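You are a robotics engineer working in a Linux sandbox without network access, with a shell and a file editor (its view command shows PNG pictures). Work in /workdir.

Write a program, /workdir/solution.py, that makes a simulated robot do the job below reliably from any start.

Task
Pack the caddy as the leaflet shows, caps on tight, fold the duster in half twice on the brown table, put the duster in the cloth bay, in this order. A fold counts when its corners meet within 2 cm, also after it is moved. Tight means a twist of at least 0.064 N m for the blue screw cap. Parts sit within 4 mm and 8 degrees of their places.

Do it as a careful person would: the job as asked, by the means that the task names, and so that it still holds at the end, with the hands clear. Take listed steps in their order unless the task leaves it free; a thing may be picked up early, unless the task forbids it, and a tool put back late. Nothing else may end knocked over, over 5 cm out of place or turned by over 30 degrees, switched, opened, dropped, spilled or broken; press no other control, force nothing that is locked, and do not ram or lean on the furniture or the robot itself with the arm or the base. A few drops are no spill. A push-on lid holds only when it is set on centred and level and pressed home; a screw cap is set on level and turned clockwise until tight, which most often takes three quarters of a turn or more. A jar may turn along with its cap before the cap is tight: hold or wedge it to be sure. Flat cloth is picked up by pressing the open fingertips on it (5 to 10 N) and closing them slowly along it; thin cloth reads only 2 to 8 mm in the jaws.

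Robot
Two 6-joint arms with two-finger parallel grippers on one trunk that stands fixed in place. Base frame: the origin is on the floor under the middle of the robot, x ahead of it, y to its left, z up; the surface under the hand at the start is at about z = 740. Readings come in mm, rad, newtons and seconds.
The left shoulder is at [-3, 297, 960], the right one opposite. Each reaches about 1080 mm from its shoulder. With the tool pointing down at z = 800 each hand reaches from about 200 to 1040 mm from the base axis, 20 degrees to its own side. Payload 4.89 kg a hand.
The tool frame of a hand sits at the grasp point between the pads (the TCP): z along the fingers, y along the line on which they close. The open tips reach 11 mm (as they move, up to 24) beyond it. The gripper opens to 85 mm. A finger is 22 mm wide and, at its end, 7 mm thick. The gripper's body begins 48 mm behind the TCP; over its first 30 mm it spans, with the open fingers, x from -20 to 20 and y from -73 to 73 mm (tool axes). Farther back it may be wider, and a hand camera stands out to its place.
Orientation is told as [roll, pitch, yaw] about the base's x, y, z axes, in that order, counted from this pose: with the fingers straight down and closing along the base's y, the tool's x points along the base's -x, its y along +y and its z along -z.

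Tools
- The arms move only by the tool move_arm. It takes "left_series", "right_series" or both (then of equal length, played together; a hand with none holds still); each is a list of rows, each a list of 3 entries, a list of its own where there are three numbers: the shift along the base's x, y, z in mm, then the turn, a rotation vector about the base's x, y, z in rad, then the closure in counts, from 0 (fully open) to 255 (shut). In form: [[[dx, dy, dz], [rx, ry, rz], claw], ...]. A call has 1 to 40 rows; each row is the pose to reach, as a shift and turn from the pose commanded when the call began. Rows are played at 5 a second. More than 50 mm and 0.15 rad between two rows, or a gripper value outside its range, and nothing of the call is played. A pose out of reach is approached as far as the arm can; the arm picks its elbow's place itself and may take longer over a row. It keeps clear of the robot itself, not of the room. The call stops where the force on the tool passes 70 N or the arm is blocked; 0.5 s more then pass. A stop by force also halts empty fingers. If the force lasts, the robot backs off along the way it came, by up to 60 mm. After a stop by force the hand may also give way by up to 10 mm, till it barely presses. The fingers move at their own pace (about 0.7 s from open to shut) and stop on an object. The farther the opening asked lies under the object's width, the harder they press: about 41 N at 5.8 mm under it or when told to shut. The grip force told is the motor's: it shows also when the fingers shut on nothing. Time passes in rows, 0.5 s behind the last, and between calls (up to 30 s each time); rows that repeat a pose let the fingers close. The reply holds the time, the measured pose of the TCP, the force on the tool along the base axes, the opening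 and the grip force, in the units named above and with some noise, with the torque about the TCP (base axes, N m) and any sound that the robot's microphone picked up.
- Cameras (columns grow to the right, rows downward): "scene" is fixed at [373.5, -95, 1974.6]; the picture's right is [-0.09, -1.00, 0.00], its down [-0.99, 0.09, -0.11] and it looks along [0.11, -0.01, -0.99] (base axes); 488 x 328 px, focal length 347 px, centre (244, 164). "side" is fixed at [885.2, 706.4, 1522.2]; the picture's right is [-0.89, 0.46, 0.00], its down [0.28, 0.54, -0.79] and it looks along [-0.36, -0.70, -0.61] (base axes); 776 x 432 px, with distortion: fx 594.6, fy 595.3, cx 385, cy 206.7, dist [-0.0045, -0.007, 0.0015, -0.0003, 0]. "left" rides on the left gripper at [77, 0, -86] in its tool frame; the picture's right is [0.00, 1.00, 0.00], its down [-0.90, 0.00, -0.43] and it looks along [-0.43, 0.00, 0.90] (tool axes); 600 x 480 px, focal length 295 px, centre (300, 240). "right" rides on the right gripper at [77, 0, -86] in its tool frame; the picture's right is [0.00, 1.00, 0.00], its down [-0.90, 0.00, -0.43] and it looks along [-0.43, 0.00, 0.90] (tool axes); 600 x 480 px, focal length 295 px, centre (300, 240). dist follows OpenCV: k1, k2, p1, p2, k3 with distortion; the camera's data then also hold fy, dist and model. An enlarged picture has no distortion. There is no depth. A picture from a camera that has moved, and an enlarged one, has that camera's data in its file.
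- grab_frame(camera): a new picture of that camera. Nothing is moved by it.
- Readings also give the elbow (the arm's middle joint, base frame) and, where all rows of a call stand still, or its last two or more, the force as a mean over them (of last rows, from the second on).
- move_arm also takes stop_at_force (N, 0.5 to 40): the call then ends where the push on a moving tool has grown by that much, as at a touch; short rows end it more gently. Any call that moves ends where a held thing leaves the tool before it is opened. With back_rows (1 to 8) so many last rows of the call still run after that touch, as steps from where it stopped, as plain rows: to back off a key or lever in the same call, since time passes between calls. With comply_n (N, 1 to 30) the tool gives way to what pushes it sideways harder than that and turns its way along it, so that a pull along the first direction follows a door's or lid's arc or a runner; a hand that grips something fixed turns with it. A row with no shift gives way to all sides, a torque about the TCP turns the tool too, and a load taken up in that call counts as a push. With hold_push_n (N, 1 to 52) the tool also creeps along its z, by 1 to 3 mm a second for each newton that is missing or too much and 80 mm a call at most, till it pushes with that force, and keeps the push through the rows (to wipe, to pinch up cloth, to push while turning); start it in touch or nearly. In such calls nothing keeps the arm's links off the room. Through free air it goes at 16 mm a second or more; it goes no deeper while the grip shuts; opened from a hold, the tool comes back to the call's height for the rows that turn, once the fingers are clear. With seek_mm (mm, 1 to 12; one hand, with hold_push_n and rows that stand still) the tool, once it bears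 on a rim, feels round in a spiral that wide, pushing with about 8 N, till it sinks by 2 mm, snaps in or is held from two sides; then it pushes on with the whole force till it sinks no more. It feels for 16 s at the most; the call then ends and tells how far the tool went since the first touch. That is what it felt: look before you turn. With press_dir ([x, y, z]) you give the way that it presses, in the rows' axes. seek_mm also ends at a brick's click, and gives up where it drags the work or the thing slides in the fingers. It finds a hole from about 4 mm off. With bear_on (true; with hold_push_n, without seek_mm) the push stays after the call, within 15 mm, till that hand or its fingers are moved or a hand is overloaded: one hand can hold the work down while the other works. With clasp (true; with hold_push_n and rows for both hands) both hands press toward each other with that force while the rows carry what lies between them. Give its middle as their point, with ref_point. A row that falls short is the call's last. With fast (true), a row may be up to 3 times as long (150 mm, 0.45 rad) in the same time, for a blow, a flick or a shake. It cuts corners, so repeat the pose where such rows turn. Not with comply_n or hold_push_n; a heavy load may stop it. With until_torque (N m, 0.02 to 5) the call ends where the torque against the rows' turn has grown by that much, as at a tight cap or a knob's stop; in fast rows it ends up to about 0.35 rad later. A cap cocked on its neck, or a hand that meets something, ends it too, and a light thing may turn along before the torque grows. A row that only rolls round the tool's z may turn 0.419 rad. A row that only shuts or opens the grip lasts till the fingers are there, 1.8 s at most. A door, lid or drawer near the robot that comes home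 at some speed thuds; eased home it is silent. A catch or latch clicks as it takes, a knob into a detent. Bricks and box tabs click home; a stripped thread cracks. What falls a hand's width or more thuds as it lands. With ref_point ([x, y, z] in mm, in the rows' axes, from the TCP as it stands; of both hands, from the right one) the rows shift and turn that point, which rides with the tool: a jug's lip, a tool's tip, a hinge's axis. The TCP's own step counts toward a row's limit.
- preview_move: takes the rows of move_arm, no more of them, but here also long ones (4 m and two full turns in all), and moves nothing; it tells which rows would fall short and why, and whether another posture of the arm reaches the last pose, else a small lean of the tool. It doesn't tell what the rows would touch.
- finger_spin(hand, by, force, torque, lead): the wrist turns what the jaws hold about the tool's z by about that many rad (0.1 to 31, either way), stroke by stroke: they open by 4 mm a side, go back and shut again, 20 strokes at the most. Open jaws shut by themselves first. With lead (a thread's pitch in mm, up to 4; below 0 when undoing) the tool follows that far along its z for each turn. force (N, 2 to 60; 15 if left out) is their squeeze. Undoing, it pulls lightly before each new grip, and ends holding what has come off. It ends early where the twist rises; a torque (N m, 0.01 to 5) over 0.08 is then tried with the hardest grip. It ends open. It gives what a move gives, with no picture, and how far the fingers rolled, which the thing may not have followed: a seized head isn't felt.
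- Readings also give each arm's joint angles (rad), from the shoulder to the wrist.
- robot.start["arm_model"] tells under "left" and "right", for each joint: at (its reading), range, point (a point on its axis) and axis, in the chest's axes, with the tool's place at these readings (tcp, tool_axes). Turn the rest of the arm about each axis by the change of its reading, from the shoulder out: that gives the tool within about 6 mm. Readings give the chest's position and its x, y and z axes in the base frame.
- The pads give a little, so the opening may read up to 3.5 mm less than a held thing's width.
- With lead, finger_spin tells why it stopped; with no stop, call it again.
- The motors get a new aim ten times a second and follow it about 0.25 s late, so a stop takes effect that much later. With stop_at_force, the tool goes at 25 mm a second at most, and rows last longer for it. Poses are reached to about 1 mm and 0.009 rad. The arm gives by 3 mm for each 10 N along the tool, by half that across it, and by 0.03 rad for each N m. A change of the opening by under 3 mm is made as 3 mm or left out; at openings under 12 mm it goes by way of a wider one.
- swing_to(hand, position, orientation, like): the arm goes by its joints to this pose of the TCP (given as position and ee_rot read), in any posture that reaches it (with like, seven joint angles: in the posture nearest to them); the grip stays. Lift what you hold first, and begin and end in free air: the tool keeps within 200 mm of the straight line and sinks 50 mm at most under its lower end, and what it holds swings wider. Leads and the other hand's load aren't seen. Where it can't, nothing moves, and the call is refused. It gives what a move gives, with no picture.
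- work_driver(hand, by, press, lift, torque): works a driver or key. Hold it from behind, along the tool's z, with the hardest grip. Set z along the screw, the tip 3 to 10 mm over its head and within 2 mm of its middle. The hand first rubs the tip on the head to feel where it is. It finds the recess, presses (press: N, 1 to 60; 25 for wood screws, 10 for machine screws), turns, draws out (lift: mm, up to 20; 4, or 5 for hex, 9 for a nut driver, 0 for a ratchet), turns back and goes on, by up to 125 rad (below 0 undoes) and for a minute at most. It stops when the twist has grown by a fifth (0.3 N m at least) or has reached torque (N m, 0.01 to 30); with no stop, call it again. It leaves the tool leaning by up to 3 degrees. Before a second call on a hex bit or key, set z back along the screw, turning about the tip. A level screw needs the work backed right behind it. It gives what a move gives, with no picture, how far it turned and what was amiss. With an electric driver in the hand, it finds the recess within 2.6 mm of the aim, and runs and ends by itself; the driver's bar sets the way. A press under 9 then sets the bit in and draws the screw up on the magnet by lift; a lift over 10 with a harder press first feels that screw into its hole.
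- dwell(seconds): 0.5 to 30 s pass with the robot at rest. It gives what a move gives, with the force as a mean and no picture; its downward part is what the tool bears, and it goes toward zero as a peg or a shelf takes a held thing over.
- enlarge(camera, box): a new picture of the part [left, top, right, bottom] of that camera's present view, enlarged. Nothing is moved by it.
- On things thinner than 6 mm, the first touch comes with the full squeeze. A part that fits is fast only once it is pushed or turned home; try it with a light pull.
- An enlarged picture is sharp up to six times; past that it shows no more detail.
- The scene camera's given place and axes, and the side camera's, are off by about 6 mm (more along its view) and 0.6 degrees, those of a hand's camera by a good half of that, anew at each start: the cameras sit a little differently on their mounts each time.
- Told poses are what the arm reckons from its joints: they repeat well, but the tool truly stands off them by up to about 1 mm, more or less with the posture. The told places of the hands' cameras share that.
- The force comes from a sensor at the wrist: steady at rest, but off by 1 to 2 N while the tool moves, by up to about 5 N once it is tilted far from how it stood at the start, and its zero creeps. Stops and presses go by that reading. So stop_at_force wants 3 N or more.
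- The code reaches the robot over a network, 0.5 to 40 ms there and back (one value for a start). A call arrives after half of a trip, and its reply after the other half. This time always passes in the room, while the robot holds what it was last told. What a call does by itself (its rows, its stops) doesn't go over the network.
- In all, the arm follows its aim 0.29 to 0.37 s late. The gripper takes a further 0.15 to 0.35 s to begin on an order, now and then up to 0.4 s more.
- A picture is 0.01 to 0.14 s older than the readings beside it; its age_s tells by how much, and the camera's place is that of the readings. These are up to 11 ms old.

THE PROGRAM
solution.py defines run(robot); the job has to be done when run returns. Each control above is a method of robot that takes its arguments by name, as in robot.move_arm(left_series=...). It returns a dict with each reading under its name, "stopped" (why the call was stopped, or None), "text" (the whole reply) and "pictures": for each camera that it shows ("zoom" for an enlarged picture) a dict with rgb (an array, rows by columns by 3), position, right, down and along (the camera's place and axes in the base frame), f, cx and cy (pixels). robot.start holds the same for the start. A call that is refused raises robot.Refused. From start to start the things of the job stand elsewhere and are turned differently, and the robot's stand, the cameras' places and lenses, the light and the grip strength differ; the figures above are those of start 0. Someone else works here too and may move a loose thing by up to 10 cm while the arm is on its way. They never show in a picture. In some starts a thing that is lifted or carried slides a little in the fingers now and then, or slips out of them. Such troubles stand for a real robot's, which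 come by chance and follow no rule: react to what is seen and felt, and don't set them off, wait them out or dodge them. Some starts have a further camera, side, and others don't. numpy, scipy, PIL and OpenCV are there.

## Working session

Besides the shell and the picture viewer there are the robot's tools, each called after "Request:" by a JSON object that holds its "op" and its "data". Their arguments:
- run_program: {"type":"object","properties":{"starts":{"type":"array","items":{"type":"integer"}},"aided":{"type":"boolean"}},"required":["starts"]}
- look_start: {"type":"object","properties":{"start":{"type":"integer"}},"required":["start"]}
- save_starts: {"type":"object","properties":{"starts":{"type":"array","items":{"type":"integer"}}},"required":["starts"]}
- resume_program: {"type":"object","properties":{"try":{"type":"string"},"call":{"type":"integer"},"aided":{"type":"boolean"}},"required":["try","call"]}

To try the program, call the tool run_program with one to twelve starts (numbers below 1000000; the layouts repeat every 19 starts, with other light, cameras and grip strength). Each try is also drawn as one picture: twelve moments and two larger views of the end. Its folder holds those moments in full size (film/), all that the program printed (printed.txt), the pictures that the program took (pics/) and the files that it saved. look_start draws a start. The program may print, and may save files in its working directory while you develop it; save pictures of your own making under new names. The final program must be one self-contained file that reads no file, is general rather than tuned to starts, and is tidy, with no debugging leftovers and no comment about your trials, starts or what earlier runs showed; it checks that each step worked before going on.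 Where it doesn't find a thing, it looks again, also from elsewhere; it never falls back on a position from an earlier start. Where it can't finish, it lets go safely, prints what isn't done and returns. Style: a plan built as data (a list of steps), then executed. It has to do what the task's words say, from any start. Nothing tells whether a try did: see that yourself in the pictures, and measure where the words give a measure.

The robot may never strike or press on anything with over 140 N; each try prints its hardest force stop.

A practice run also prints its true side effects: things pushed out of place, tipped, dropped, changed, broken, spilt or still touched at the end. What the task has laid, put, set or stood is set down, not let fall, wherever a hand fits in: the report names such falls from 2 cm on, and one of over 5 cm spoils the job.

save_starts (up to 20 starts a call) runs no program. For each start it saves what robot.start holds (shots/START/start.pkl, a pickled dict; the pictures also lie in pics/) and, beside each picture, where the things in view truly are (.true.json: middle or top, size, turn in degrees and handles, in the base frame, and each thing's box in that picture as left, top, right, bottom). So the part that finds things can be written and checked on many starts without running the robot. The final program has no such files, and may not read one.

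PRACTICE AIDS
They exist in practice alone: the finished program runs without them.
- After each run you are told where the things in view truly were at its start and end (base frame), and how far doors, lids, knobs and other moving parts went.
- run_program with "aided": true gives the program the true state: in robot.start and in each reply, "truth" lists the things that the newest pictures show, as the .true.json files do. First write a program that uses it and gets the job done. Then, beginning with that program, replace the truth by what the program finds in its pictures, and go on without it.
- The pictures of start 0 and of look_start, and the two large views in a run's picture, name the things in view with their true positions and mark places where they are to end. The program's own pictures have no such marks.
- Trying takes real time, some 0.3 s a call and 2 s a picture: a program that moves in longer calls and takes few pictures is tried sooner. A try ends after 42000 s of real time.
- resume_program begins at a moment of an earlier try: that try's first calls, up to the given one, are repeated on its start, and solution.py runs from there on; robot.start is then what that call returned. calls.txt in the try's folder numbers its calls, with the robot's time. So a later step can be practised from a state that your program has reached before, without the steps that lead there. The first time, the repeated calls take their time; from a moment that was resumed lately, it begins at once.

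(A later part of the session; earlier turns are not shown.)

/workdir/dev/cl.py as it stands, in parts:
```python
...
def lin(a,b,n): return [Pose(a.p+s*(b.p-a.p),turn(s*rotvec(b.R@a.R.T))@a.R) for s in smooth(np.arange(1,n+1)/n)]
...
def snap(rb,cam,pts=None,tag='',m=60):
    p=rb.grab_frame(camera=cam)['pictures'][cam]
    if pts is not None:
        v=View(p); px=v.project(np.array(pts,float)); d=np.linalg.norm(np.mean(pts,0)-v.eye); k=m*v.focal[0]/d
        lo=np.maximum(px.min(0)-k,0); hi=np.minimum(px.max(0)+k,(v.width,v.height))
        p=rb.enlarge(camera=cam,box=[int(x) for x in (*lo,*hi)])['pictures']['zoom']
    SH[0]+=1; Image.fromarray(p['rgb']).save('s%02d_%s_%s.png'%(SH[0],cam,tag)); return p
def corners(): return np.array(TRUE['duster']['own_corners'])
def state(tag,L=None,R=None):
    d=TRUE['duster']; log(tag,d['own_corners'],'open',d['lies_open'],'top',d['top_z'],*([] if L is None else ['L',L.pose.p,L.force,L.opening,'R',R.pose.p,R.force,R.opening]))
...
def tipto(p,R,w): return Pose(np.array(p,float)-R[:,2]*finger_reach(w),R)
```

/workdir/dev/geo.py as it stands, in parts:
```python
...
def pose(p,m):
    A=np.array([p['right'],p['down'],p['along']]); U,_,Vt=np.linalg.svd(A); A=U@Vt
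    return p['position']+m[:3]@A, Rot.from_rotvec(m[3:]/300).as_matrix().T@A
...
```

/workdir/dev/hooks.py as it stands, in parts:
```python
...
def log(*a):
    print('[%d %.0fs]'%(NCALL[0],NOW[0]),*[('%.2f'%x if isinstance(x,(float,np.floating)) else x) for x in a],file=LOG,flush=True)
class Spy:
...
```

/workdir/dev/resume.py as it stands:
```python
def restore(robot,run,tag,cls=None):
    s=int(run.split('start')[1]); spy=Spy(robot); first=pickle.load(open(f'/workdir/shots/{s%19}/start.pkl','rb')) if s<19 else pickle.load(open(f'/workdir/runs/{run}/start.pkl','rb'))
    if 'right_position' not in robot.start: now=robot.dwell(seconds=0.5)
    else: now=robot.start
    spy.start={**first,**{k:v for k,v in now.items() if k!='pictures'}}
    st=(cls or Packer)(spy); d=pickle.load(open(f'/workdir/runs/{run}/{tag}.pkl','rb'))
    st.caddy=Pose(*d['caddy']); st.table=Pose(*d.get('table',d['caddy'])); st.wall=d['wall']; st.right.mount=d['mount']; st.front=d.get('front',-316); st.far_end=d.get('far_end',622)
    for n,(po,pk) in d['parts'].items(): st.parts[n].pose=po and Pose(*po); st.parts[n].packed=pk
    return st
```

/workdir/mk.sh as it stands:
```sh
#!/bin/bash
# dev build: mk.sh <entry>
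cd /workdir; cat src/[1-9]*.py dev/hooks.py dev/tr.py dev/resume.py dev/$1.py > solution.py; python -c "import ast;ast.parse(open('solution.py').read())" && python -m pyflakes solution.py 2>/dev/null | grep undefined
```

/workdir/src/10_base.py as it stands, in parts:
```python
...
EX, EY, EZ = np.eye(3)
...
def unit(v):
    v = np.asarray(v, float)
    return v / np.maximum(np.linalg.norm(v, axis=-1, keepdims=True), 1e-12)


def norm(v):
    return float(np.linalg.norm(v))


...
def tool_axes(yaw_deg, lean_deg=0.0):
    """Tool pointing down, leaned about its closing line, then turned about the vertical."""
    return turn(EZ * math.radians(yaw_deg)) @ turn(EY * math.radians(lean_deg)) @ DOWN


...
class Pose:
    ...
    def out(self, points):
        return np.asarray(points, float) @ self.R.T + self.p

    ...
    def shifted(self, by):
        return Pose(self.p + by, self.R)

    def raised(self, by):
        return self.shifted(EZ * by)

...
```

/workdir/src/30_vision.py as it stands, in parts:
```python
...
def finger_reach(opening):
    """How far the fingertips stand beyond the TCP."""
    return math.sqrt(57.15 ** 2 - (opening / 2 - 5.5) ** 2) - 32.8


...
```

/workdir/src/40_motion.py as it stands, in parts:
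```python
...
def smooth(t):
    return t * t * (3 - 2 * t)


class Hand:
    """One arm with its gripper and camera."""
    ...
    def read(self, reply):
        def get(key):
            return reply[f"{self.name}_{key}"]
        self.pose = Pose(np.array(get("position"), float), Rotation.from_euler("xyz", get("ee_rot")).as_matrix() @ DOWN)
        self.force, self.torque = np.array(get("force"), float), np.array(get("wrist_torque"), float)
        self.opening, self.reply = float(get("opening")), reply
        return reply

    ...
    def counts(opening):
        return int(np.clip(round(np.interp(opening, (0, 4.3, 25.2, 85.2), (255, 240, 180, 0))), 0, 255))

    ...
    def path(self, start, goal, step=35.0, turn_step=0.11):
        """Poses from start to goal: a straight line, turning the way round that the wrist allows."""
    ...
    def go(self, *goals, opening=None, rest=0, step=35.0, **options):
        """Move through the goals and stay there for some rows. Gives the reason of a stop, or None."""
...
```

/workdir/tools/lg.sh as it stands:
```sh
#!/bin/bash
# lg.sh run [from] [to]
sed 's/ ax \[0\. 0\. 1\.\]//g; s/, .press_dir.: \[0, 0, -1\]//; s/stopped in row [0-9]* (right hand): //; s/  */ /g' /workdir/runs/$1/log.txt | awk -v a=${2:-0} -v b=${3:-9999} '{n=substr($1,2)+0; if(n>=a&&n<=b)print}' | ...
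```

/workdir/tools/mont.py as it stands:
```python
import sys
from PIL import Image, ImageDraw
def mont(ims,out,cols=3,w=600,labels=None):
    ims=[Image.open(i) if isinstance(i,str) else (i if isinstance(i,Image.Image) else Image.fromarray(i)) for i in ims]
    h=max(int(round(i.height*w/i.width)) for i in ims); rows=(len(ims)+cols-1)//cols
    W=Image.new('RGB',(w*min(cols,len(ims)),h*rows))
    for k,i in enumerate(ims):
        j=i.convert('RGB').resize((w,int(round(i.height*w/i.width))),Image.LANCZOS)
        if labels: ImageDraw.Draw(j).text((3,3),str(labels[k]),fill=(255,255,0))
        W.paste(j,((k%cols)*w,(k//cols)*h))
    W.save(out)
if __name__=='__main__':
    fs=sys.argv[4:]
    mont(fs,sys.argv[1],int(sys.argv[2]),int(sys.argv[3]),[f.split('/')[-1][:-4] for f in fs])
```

Request:
{"op": "resume_program", "data": {"try": "015_start7", "call": 19, "aided": true}}

```text
start 7: the program ran to its end; ended at 55 s after 24 calls; force stops 1, the hardest at 121 N; side effects: none; picture: runs/016_start7/film.png
truly, at the start (base frame, mm): dropper bottle middle [461.0, -157.0, 785.0], turned -103.0 degrees; red spray can middle [311.0, -93.0, 793.0], turned 116.0 degrees; dust blower middle [427.0, -336.0, 796.0], turned -159.0 degrees; polish jar middle [452.0, -419.0, 764.0], turned -75.0 degrees; swab tube middle [486.0, -579.0, 778.0], turned 178.0 degrees; soft dusting brush middle [340.0, -473.0, 759.0], turned -8.0 degrees; stiff flux brush middle [376.0, -478.0, 759.0], turned -8.0 degrees; blue screw cap middle [468.0, -216.0, 750.0], turned -124.0 degrees; red snap cap middle [345.0, -271.0, 755.0], turned 174.0 degrees; green push cap middle [337.0, -332.0, 748.0], turned 151.0 degrees; duster middle [533.0, 80.0, 741.0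], its own corners [[368.0, 249.0, 742.0], [367.0, -74.0, 741.0], [690.0, -82.0, 741.0], [691.0, 241.0, 741.0]], 100% lying open; brown table top [644.0, -170.0, 740.0], turned -90.0 degrees; cloth bay top [609.0, -283.0, 746.0], turned -90.0 degrees; brush rest middle [361.0, -461.0, 749.0], turned -98.0 degrees; teal caddy middle [609.0, -360.0, 766.0], turned -90.0 degrees; cleaning kit leaflet middle [830.0, -310.0, 873.0], turned -89.0 degrees
truly, at the end (base frame, mm): dropper bottle middle [461.0, -157.0, 785.0], turned -103.0 degrees; red spray can middle [311.0, -93.0, 793.0], turned 116.0 degrees; dust blower middle [427.0, -336.0, 796.0], turned -159.0 degrees; polish jar middle [452.0, -419.0, 764.0], turned -75.0 degrees; swab tube middle [486.0, -579.0, 778.0], turned 178.0 degrees; soft dusting brush middle [340.0, -473.0, 759.0], turned -8.0 degrees; stiff flux brush middle [376.0, -478.0, 759.0], turned -8.0 degrees; blue screw cap middle [468.0, -216.0, 750.0], turned -124.0 degrees; red snap cap middle [345.0, -271.0, 755.0], turned 174.0 degrees; green push cap middle [337.0, -332.0, 748.0], turned 151.0 degrees; duster middle [442.0, 83.0, 742.0], its own corners [[369.0, 249.0, 741.0], [373.0, -75.0, 741.0], [365.0, -71.0, 756.0], [370.0, 246.0, 755.0]], 55% lying open; brown table top [644.0, -170.0, 740.0], turned -90.0 degrees; cloth bay top [609.0, -283.0, 746.0], turned -90.0 degrees; wire reel middle [404.0, 395.0, 750.0], turned -90.0 degrees; label middle [552.0, 375.0, 815.0], turned -90.0 degrees; label feeder middle [595.0, 375.0, 777.0], turned -90.0 degrees
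```

```bash
cd /workdir; W=260 tools/lg.sh 016_start7 | sed 's/\.0\b//g'; python tools/mont.py view/b.png 4 480 runs/016_start7/s0*.png
```

```text
[1 30s] dwell {'seconds': 0.5} -> [446.2 -62.3 866.6] F [-0.1 0. -0.1] Tz 0.00 w 16.30
[2 30s] start [[372, 249, 741], [373, -75, 741], [365, -71, 756], [375, 246, 756]] open 0.54 top 756.00
[5 35s] dwell {'seconds': 5} -> [446.2 -62.3 866.6] F [-0.5 0. -0.1] Tz 0.00 w 16.30
[6 35s] dwell [[372, 249, 741], [373, -75, 741], [365, -71, 756], [375, 246, 756]] open 0.54 top 756.00
[9 42s] move_arm {'hold_push_n': 8} -> [383.3 235.7 767.5] F [-0.3 -0.2 1. ] Tz -0.01 w 0.00
[10 42s] pressed [[372, 249, 741], [373, -75, 741], [365, -71, 756], [367, 246, 748]] open 0.55 top 756.00 L [383.3 235.7 767.5] [-0.3 -0.2 1. ] 0.00 R [446.2 -62.3 866.6] [-0.1 0. -0.1] 16.30
[13 44s] after [[372, 249, 741], [373, -75, 741], [365, -71, 756], [373, 246, 755]] open 0.54 top 756.00 L [413.1 235.6 821. ] [-0.4 0.1 -1. ] 0.00 R [446.2 -62.3 866.6] [-0.1 0. -0.1] 16.30
[16 48s] move_arm {'hold_push_n': 25} -> stopped in row 4 (left hand): the force on the tool passed its limit at 121 N (the readings are from after the ['stops so far: 1, the hardest at 121 N'] [396.5 235.4 768.3] F [2. 0.1 0.8] Tz 0.00 w 0.00
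[17 48s] pressed [[369, 249, 742], [373, -75, 741], [365, -71, 756], [370, 246, 755]] open 0.55 top 756.00 L [396.5 235.4 768.3] [2. 0.1 0.8] 0.00 R [446.2 -62.3 866.6] [-0.1 0. -0.1] 16.30
[18 50s] move_arm {} -> ['stops so far: 1, the hardest at 121 N'] [425.5 235.9 821.6] F [ 0. -0.6 -0.5] Tz -0.01 w 0.00
[20 50s] after [[369, 249, 741], [373, -75, 741], [365, -71, 756], [370, 246, 755]] open 0.55 top 756.00 L [425.5 235.9 821.6] [ 0. -0.6 -0.5] 0.00 R [446.2 -62.3 866.6] [-0.1 0. -0.1] 16.30
[21 52s] move_arm {} -> ['stops so far: 1, the hardest at 121 N'] [445.9 -62.7 967.4] F [ 0.2 0.4 -0.2] Tz -0.01 w 16.30
[22 55s] move_arm {} -> ['stops so far: 1, the hardest at 121 N'] [435. 241.6 808.3] F [-0.9 0.1 -1.3] Tz 0.06 w 0.00
```

View /workdir/view/b.png

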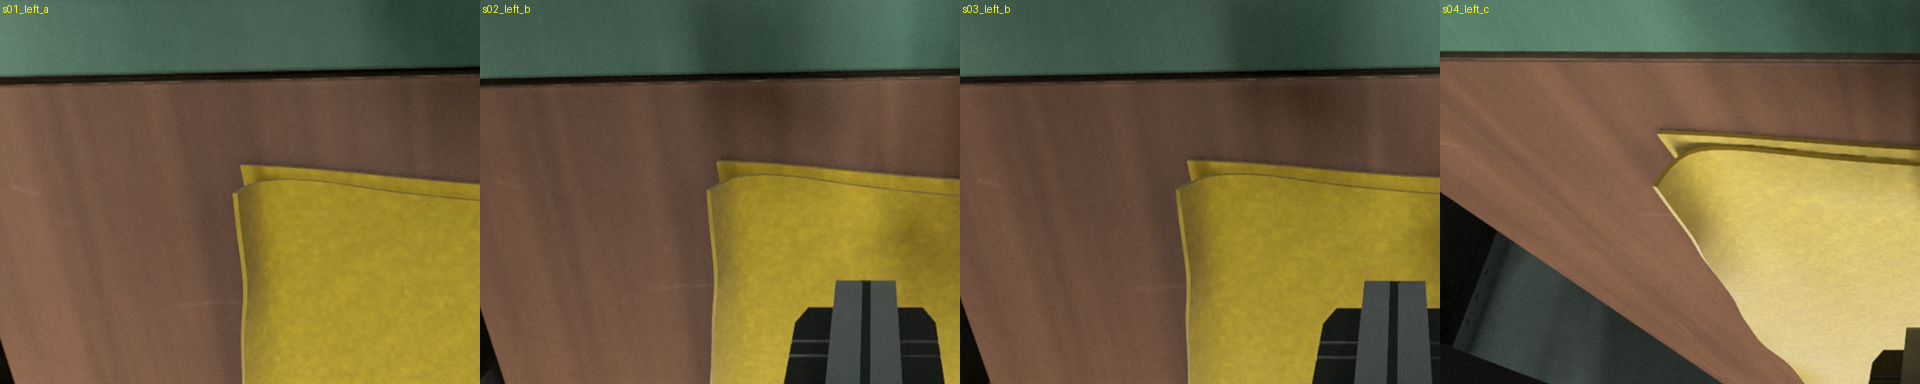

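```bash
cd /workdir; cat >> dev/cl.py <<'E'
def many(hands,poses,**o):
    while poses[0]:
        r=hands[0].robot.move_arm(**{h.name+'_series':h.rows(p[:40]) for h,p in zip(hands,poses)},**o)
        for h in hands: h.read(r)
        poses=[p[40:] for p in poses]
        if r['stopped']: break
    return r
def gom(hands,goals,rest=1,step=35,**o):
    n=max(len(h.path(h.pose,g,step)) for h,g in zip(hands,goals))
    return many(hands,[lin(h.pose,g,n)+[g]*rest for h,g in zip(hands,goals)],**o)
def setw(hands,w):
    for h in hands: h.claw=h.counts(w)
def pinch(hands,edge,way,Rs,W=36,e=4,F=7,top=3,high=200):
    """edge: points on the cloth's edge; way: direction into the cloth."""
    ps=[np.r_[(p+way*(W/2-e))[:2],740] for p in edge]; A=[tipto(p,R,W) for p,R in zip(ps,Rs)]; setw(hands,W)
    gom(hands,[h.pose.raised(max(0,740+high-h.pose.p[2])) for h in hands],step=45,rest=0)
    gom(hands,[a.raised(high) for a in A],step=45,rest=0); gom(hands,[a.raised(top+3) for a in A],rest=2)
    many(hands,[[h.pose]*7 for h in hands],hold_push_n=F); log('pressed',[(h.pose.p[2]-finger_reach(W)-740,h.force[2]) for h in hands])
    rows=[[(way*min(i/9,1)*(W/2+1)).tolist(),[0,0,0],int(k)] for i,k in enumerate(np.r_[np.linspace(hands[0].claw,255,10),255,255])]
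    r=hands[0].robot.move_arm(**{h.name+'_series':rows for h in hands},hold_push_n=F)
    for h in hands: h.read(r); h.claw=255
    log('closed',[(h.opening,h.pose.p[2]-23.8-740) for h in hands])
    return [p+way*(W/2+1) for p in ps]
def flip(hands,a,b,way,zend,H=100,wopen=16,sweep=45,tag='',out=None):
    rb=hands[0].robot; ts=np.linspace(0,1,24)[1:]
    many(hands,[[tipto(p+(q-p)*smooth(t)+EZ*(H*math.sin(math.pi*t)**.9+zend*t),h.pose.R,2) for t in ts] for h,p,q in zip(hands,a,b)])
    h=hands[-1]; snap(rb,h.name,None,tag+'laid'); state('laid'); log([h.opening for h in hands])
    setw(hands,wopen); many(hands,[[h.pose]*5 for h in hands])
    gom(hands,[h.pose.shifted(way*sweep+(0 if out is None else out[i])) for i,h in enumerate(hands)],step=8)
    gom(hands,[h.pose.shifted(EZ*110-way*70) for h in hands]); snap(rb,h.name,None,tag+'done'); state('released')
def spread():
    c=corners(); d=c[:,None]-c; log('SPREAD pairs',np.linalg.norm(c[[0,1]]-c[[3,2]],axis=1),'all3d',np.linalg.norm(d,axis=-1).max(),'xy',np.linalg.norm(d[...,:2],axis=-1).max())
E
cat > dev/d5.py <<'E'
exec(open('/workdir/dev/cl.py').read())
#          lat, W2,e2,F2
VAR={ 665:(35,40,4,7), 636:(50,40,-8,7), 585:(65,50,4,9), 563:(50,50,-8,9)}
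def run(robot):
    rb=Spy(robot); L,R=Hand(rb,'left'),Hand(rb,'right'); c=corners()  # NL, NR, FR, FL
    v=VAR[min(VAR,key=lambda k:abs(k-c[:,0].mean()))]; lat,W2,e2,F2=v; log('VAR',v)
    ex=unit((c[2]+c[3]-c[0]-c[1])*(1,1,0)); ey=np.cross(EZ,ex); yaw=math.degrees(math.atan2(ex[1],ex[0]))
    a=pinch([L,R],[c[3]-ey*lat,c[2]+ey*lat],-ex,[tool_axes(yaw-90),tool_axes(yaw+90)],high=330)
    b=[np.r_[(p+ex*36)[:2],740] for p in (c[0]-ey*lat,c[1]+ey*lat)]
    flip([L,R],a,b,-ex,16,tag='1'); spread()
    R.go(R.pose.shifted(EZ*150-EY*200))
    c=corners(); 
    a=pinch([L],[c[0]+ex*78],-ey,[tool_axes(yaw)],W=W2,e=e2,F=F2,top=6)
    snap(rb,'left',None,'pinch2'); state('pinched')
    b=[np.r_[(c[1]+ex*78+ey*(W2-e2+4))[:2],740]]
    flip([L],a,b,-ey,20,wopen=20,sweep=W2-e2+15,tag='2'); spread()
    L.go(tipto(np.r_[c[1,:2]+(30,50),830],tool_axes(yaw,-15),0),opening=85,rest=3); snap(rb,'left',None,'end')
E
./mk.sh d5
```

```text
(no output)
```

Request:
{"op": "run_program", "data": {"starts": [4,13,1,5], "aided": true}}

```text
start 4: the program ran to its end; ended at 61 s after 26 calls; force stops 0; side effects: none; picture: runs/017_start4/film.png
truly, at the start (base frame, mm): dropper bottle middle [474.0, -166.0, 785.0], turned 12.0 degrees; red spray can middle [602.0, -267.0, 793.0], turned -123.0 degrees; dust blower middle [589.0, -367.0, 796.0], turned -97.0 degrees; polish jar middle [593.0, -482.0, 764.0], turned -112.0 degrees; swab tube middle [577.0, -556.0, 778.0], turned -37.0 degrees; soft dusting brush middle [494.0, -460.0, 759.0], turned 0.0 degrees; stiff flux brush middle [530.0, -460.0, 759.0], turned 0.0 degrees; blue screw cap middle [538.0, -230.0, 750.0], turned 104.0 degrees; red snap cap middle [593.0, -157.0, 755.0], turned -96.0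 degrees; green push cap middle [526.0, -328.0, 748.0], turned -92.0 degrees; duster middle [669.0, 82.0, 741.0], its own corners [[504.0, 251.0, 742.0], [503.0, -72.0, 741.0], [826.0, -80.0, 741.0], [827.0, 243.0, 741.0]], 100% lying open; brown table top [794.0, -170.0, 740.0], turned -90.0 degrees; cloth bay top [759.0, -283.0, 746.0], turned -90.0 degrees; brush rest middle [513.0, -445.0, 749.0], turned -90.0 degrees; teal caddy middle [759.0, -360.0, 766.0], turned -90.0 degrees
truly, at the end (base frame, mm): dropper bottle middle [474.0, -166.0, 785.0], turned 12.0 degrees; red spray can middle [602.0, -267.0, 793.0], turned -123.0 degrees; dust blower middle [589.0, -367.0, 796.0], turned -97.0 degrees; polish jar middle [593.0, -482.0, 764.0], turned -112.0 degrees; swab tube middle [577.0, -556.0, 778.0], turned -37.0 degrees; soft dusting brush middle [494.0, -460.0, 759.0], turned 0.0 degrees; stiff flux brush middle [530.0, -460.0, 759.0], turned 0.0 degrees; blue screw cap middle [538.0, -230.0, 750.0], turned 104.0 degrees; red snap cap middle [593.0, -157.0, 755.0], turned -96.0 degrees; green push cap middle [526.0, -328.0, 748.0], turned -92.0 degrees; duster middle [578.0, -3.0, 745.0], its own corners [[510.0, -91.0, 750.0], [508.0, -69.0, 741.0], [489.0, -65.0, 745.0], [506.0, -98.0, 741.0]], 28% lying open; brown table top [794.0, -170.0, 740.0], turned -90.0 degrees; cloth bay top [759.0, -283.0, 746.0], turned -90.0 degrees; brush rest middle [513.0, -445.0, 749.0], turned -90.0 degrees; teal caddy middle [759.0, -360.0, 766.0], turned -90.0 degrees; wire reel middle [554.0, 395.0, 750.0], turned -90.0 degrees

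start 13: the program ran to its end; ended at 59 s after 26 calls; force stops 0; side effects: none; picture: runs/017_start13/film.png
truly, at the start (base frame, mm): dropper bottle middle [565.0, -187.0, 785.0], turned -88.0 degrees; red spray can middle [542.0, -266.0, 793.0], turned -173.0 degrees; dust blower middle [551.0, -347.0, 796.0], turned -88.0 degrees; polish jar middle [548.0, -441.0, 764.0], turned 179.0 degrees; swab tube middle [564.0, -539.0, 778.0], turned -58.0 degrees; soft dusting brush middle [439.0, -449.0, 759.0], turned 10.0 degrees; stiff flux brush middle [474.0, -443.0, 759.0], turned 10.0 degrees; blue screw cap middle [447.0, -64.0, 750.0], turned -178.0 degrees; red snap cap middle [457.0, -243.0, 755.0], turned 103.0 degrees; green push cap middle [444.0, -320.0, 748.0], turned 74.0 degrees; duster middle [641.0, 62.0, 741.0], its own corners [[468.0, 224.0, 742.0], [481.0, -99.0, 741.0], [803.0, -93.0, 741.0], [791.0, 230.0, 741.0]], 100% lying open; brown table top [744.0, -170.0, 740.0], turned -90.0 degrees; cloth bay top [709.0, -283.0, 746.0], turned -90.0 degrees; brush rest middle [454.0, -431.0, 749.0], turned -80.0 degrees; teal caddy middle [709.0, -360.0, 766.0], turned -90.0 degrees
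truly, at the end (base frame, mm): dropper bottle middle [565.0, -187.0, 785.0], turned -88.0 degrees; red spray can middle [542.0, -266.0, 793.0], turned -173.0 degrees; dust blower middle [551.0, -347.0, 796.0], turned -88.0 degrees; polish jar middle [548.0, -441.0, 764.0], turned 179.0 degrees; swab tube middle [564.0, -539.0, 778.0], turned -58.0 degrees; soft dusting brush middle [439.0, -449.0, 759.0], turned 10.0 degrees; stiff flux brush middle [474.0, -443.0, 759.0], turned 10.0 degrees; blue screw cap middle [444.0, -67.0, 750.0], turned -177.0 degrees; red snap cap middle [457.0, -243.0, 755.0], turned 103.0 degrees; green push cap middle [444.0, -320.0, 748.0], turned 74.0 degrees; duster middle [554.0, -28.0, 746.0], its own corners [[496.0, -120.0, 746.0], [484.0, -99.0, 741.0], [464.0, -95.0, 746.0], [490.0, -125.0, 741.0]], 28% lying open; brown table top [744.0, -170.0, 740.0], turned -90.0 degrees; cloth bay top [709.0, -283.0, 746.0], turned -90.0 degrees; brush rest middle [454.0, -431.0, 749.0], turned -80.0 degrees; teal caddy middle [709.0, -360.0, 766.0], turned -90.0 degrees; cleaning kit leaflet middle [936.0, -275.0, 873.0], turned -91.0 degrees
truly, parts that move: mailer right inner wall turns from 90 (shut) to 0 (open) degrees: 0 at the start, 0 to 0 on the way, 0 at the end

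start 1: the program ran to its end; ended at 63 s after 26 calls; force stops 0; side effects: none; picture: runs/017_start1/film.png
truly, at the start (base frame, mm): dropper bottle middle [515.0, -220.0, 785.0], turned 104.0 degrees; red spray can middle [499.0, -285.0, 793.0], turned -97.0 degrees; dust blower middle [504.0, -374.0, 796.0], turned -99.0 degrees; polish jar middle [503.0, -467.0, 764.0], turned -89.0 degrees; swab tube middle [515.0, -548.0, 778.0], turned -178.0 degrees; soft dusting brush middle [380.0, -454.0, 759.0], turned 5.0 degrees; stiff flux brush middle [416.0, -451.0, 759.0], turned 5.0 degrees; blue screw cap middle [461.0, -177.0, 750.0], turned -1.0 degrees; red snap cap middle [403.0, -265.0, 755.0], turned -92.0 degrees; green push cap middle [402.0, -334.0, 748.0], turned 150.0 degrees; duster middle [589.0, 70.0, 741.0], its own corners [[439.0, 253.0, 742.0], [410.0, -69.0, 741.0], [731.0, -105.0, 741.0], [760.0, 216.0, 741.0]], 100% lying open; brown table top [694.0, -170.0, 740.0], turned -90.0 degrees; cloth bay top [659.0, -283.0, 746.0], turned -90.0 degrees; brush rest middle [397.0, -438.0, 749.0], turned -85.0 degrees; teal caddy middle [659.0, -360.0, 766.0], turned -90.0 degrees; label middle [602.0, 375.0, 815.0], turned -90.0 degrees
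truly, at the end (base frame, mm): dropper bottle middle [515.0, -220.0, 785.0], turned 104.0 degrees; red spray can middle [499.0, -285.0, 793.0], turned -97.0 degrees; dust blower middle [504.0, -374.0, 796.0], turned -99.0 degrees; polish jar middle [503.0, -467.0, 764.0], turned -89.0 degrees; swab tube middle [515.0, -548.0, 778.0], turned -178.0 degrees; soft dusting brush middle [380.0, -454.0, 759.0], turned 5.0 degrees; stiff flux brush middle [416.0, -451.0, 759.0], turned 5.0 degrees; blue screw cap middle [461.0, -177.0, 750.0], turned -1.0 degrees; red snap cap middle [403.0, -265.0, 755.0], turned -92.0 degrees; green push cap middle [402.0, -334.0, 748.0], turned 150.0 degrees; duster middle [492.0, -5.0, 745.0], its own corners [[419.0, -85.0, 744.0], [413.0, -69.0, 741.0], [394.0, -60.0, 742.0], [420.0, -94.0, 741.0]], 28% lying open; brown table top [694.0, -170.0, 740.0], turned -90.0 degrees; cloth bay top [659.0, -283.0, 746.0], turned -90.0 degrees; brush rest middle [397.0, -438.0, 749.0], turned -85.0 degrees; teal caddy middle [659.0, -360.0, 766.0], turned -90.0 degrees; wire reel middle [454.0, 395.0, 750.0], turned -90.0 degrees

start 5: the program ran to its end; ended at 61 s after 26 calls; force stops 0; side effects: none; picture: runs/017_start5/film.png
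truly, at the start (base frame, mm): dropper bottle middle [490.0, -253.0, 785.0], turned -91.0 degrees; red spray can middle [410.0, -316.0, 793.0], turned -112.0 degrees; dust blower middle [463.0, -393.0, 796.0], turned -94.0 degrees; polish jar middle [505.0, -501.0, 764.0], turned -76.0 degrees; swab tube middle [474.0, -586.0, 778.0], turned 179.0 degrees; soft dusting brush middle [390.0, -510.0, 759.0], turned -2.0 degrees; stiff flux brush middle [426.0, -512.0, 759.0], turned -2.0 degrees; blue screw cap middle [426.0, -248.0, 750.0], turned 37.0 degrees; red snap cap middle [378.0, -186.0, 755.0], turned -165.0 degrees; green push cap middle [385.0, -390.0, 748.0], turned -117.0 degrees; duster middle [568.0, 45.0, 741.0], its own corners [[392.0, 204.0, 742.0], [411.0, -119.0, 741.0], [733.0, -107.0, 741.0], [715.0, 215.0, 741.0]], 100% lying open; brown table top [694.0, -220.0, 740.0], turned -90.0 degrees; cloth bay top [659.0, -333.0, 746.0], turned -90.0 degrees; brush rest middle [410.0, -496.0, 749.0], turned -92.0 degrees; teal caddy middle [659.0, -410.0, 766.0], turned -90.0 degrees
truly, at the end (base frame, mm): dropper bottle middle [490.0, -253.0, 785.0], turned -91.0 degrees; red spray can middle [410.0, -316.0, 793.0], turned -112.0 degrees; dust blower middle [463.0, -393.0, 796.0], turned -94.0 degrees; polish jar middle [505.0, -501.0, 764.0], turned -76.0 degrees; swab tube middle [474.0, -586.0, 778.0], turned 179.0 degrees; soft dusting brush middle [390.0, -510.0, 759.0], turned -2.0 degrees; stiff flux brush middle [426.0, -512.0, 759.0], turned -2.0 degrees; blue screw cap middle [426.0, -248.0, 750.0], turned 37.0 degrees; red snap cap middle [378.0, -186.0, 755.0], turned -165.0 degrees; green push cap middle [385.0, -390.0, 748.0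], turned -117.0 degrees; duster middle [483.0, -42.0, 746.0], its own corners [[433.0, -128.0, 748.0], [412.0, -118.0, 741.0], [397.0, -114.0, 751.0], [423.0, -140.0, 741.0]], 27% lying open; brown table top [694.0, -220.0, 740.0], turned -90.0 degrees; cloth bay top [659.0, -333.0, 746.0], turned -90.0 degrees; brush rest middle [410.0, -496.0, 749.0], turned -92.0 degrees; teal caddy middle [659.0, -410.0, 766.0], turned -90.0 degrees; wire reel middle [454.0, 345.0, 750.0], turned -90.0 degrees
```

```bash
cd /workdir; for s in 4 13 1 5; do echo; W=170 tools/lg.sh 017_start$s | sed 's/\.0\b//g; s/np.float64//g' | grep -v 'move_arm.*hold_push'; done; python tools/mont.py view/b.png 5 400 runs/017_start{4,13,1,5}/s0{1,2,4,5,6}*.png
```

```text
[0 0s] VAR (35, 40, 4, 7)
[4 13s] pressed [((0.9337691788300617), (7.1)), ((0.7337691788301299), (7.4))]
[5 16s] closed [(2.5, (1.5)), (2.5, (1.2000000000000455))]
[7 21s] laid [[507, 251, 742], [507, -73, 741], [546, -71, 753], [542, 246, 753]] open 0.48 top 765.00
[7 21s] [2.5, 2.5]
[11 28s] released [[507, 251, 741], [507, -73, 741], [499, -69, 755], [509, 249, 754]] open 0.53 top 755.00
[11 28s] SPREAD pairs [13.3 16.61] all3d 324.00 xy 324.00
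[16 43s] pressed [((1.6200533647146358), (5.9))]
[17 46s] closed [(6.1, (2.300000000000068))]
[18 46s] pinched [[523, 251, 741], [508, -69, 741], [499, -65, 755], [518, 250, 756]] open 0.51 top 759.00
[20 51s] laid [[525, 0, 747], [508, -69, 741], [490, -65, 746], [517, 0, 763]] open 0.25 top 787.00
[20 51s] [5]
[24 58s] released [[510, -91, 750], [508, -69, 741], [489, -65, 745], [506, -98, 741]] open 0.28 top 773.00
[24 58s] SPREAD pairs [12.08 19.82] all3d 37.34 xy 37.12

[0 0s] VAR (50, 40, -8, 7)
[4 13s] pressed [((1.23376917883013), (6.8)), ((0.1337691788301072), (7.1))]
[5 16s] closed [(2.8, (1.7000000000000455)), (3.1, (0.900000000000091))]
[7 21s] laid [[470, 223, 742], [484, -100, 741], [527, -95, 752], [512, 219, 757]] open 0.48 top 765.00
[7 21s] [2.4, 2.8]
[11 28s] released [[470, 223, 741], [484, -100, 741], [467, -96, 752], [469, 221, 751]] open 0.54 top 755.00
[11 28s] SPREAD pairs [10.25 20.64] all3d 323.30 xy 323.30
[16 41s] pressed [((1.8200533647145676), (6.5))]
[17 44s] closed [(5.2, (2.6000000000000227))]
[18 44s] pinched [[492, 220, 743], [484, -99, 741], [467, -94, 752], [495, 216, 770]] open 0.51 top 770.00
[20 50s] laid [[495, -14, 748], [484, -99, 741], [464, -95, 747], [491, -14, 773]] open 0.27 top 776.00
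[20 50s] [3.1]
[24 57s] released [[496, -120, 746], [484, -99, 741], [464, -95, 746], [490, -125, 741]] open 0.28 top 773.00
[24 57s] SPREAD pairs [ 9.27 21. ] all3d 40.61 xy 40.61

[0 0s] VAR (65, 50, 4, 9)
[4 13s] pressed [((1.4337691788300617), (8.3)), ((0.23376917883012993), (6.4))]
[5 16s] closed [(2.2, (1.5)), (2.2, (0.6000000000000227))]
[7 22s] laid [[441, 251, 742], [413, -72, 741], [461, -70, 746], [492, 240, 756]] open 0.48 top 765.00
[7 22s] [2.2, 2.2]
[11 29s] released [[441, 251, 742], [413, -72, 741], [394, -62, 747], [440, 252, 748]] open 0.54 top 755.00
[11 29s] SPREAD pairs [ 6.16 22.29] all3d 325.20 xy 325.12
[16 44s] pressed [((1.2796826144893885), (8.6))]
[17 47s] closed [(6.3, (2.300000000000068))]
[18 47s] pinched [[468, 242, 744], [413, -68, 741], [394, -59, 747], [464, 245, 757]] open 0.49 top 761.00
[20 52s] laid [[428, -3, 753], [413, -69, 741], [394, -60, 745], [427, 0, 758]] open 0.27 top 781.00
[20 52s] [4.8]
[24 60s] released [[419, -85, 744], [413, -69, 741], [394, -60, 742], [420, -94, 741]] open 0.28 top 773.00
[24 60s] SPREAD pairs [ 9.54 21.05] all3d 42.81 xy 42.80

[0 0s] VAR (50, 50, -8, 9)
[4 13s] pressed [((1.4337691788300617), (6.8)), ((2.4337691788300617), (7.2))]
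[5 16s] closed [(3.6, (2.1000000000000227)), (2.3, (3))]
[7 21s] laid [[393, 203, 742], [413, -120, 741], [455, -114, 749], [440, 201, 756]] open 0.49 top 763.00
[7 21s] [2.6, 2.3]
[11 28s] released [[393, 203, 741], [413, -120, 741], [401, -115, 755], [392, 202, 750]] open 0.53 top 756.00
[11 28s] SPREAD pairs [ 9.11 19.1 ] all3d 323.62 xy 323.62
[16 42s] pressed [((1.7796826144893885), (8.5))]
[17 46s] closed [(9.9, (2.800000000000068))]
[18 46s] pinched [[431, 186, 747], [412, -118, 741], [401, -114, 756], [423, 198, 760]] open 0.48 top 765.00
[20 51s] laid [[443, -16, 746], [412, -118, 741], [397, -114, 750], [433, -10, 753]] open 0.26 top 779.00
[20 51s] [9.6]
[24 59s] released [[433, -128, 748], [412, -118, 741], [397, -114, 751], [423, -140, 741]] open 0.27 top 778.00
[24 59s] SPREAD pairs [17.12 18.47] all3d 38.74 xy 38.63
```

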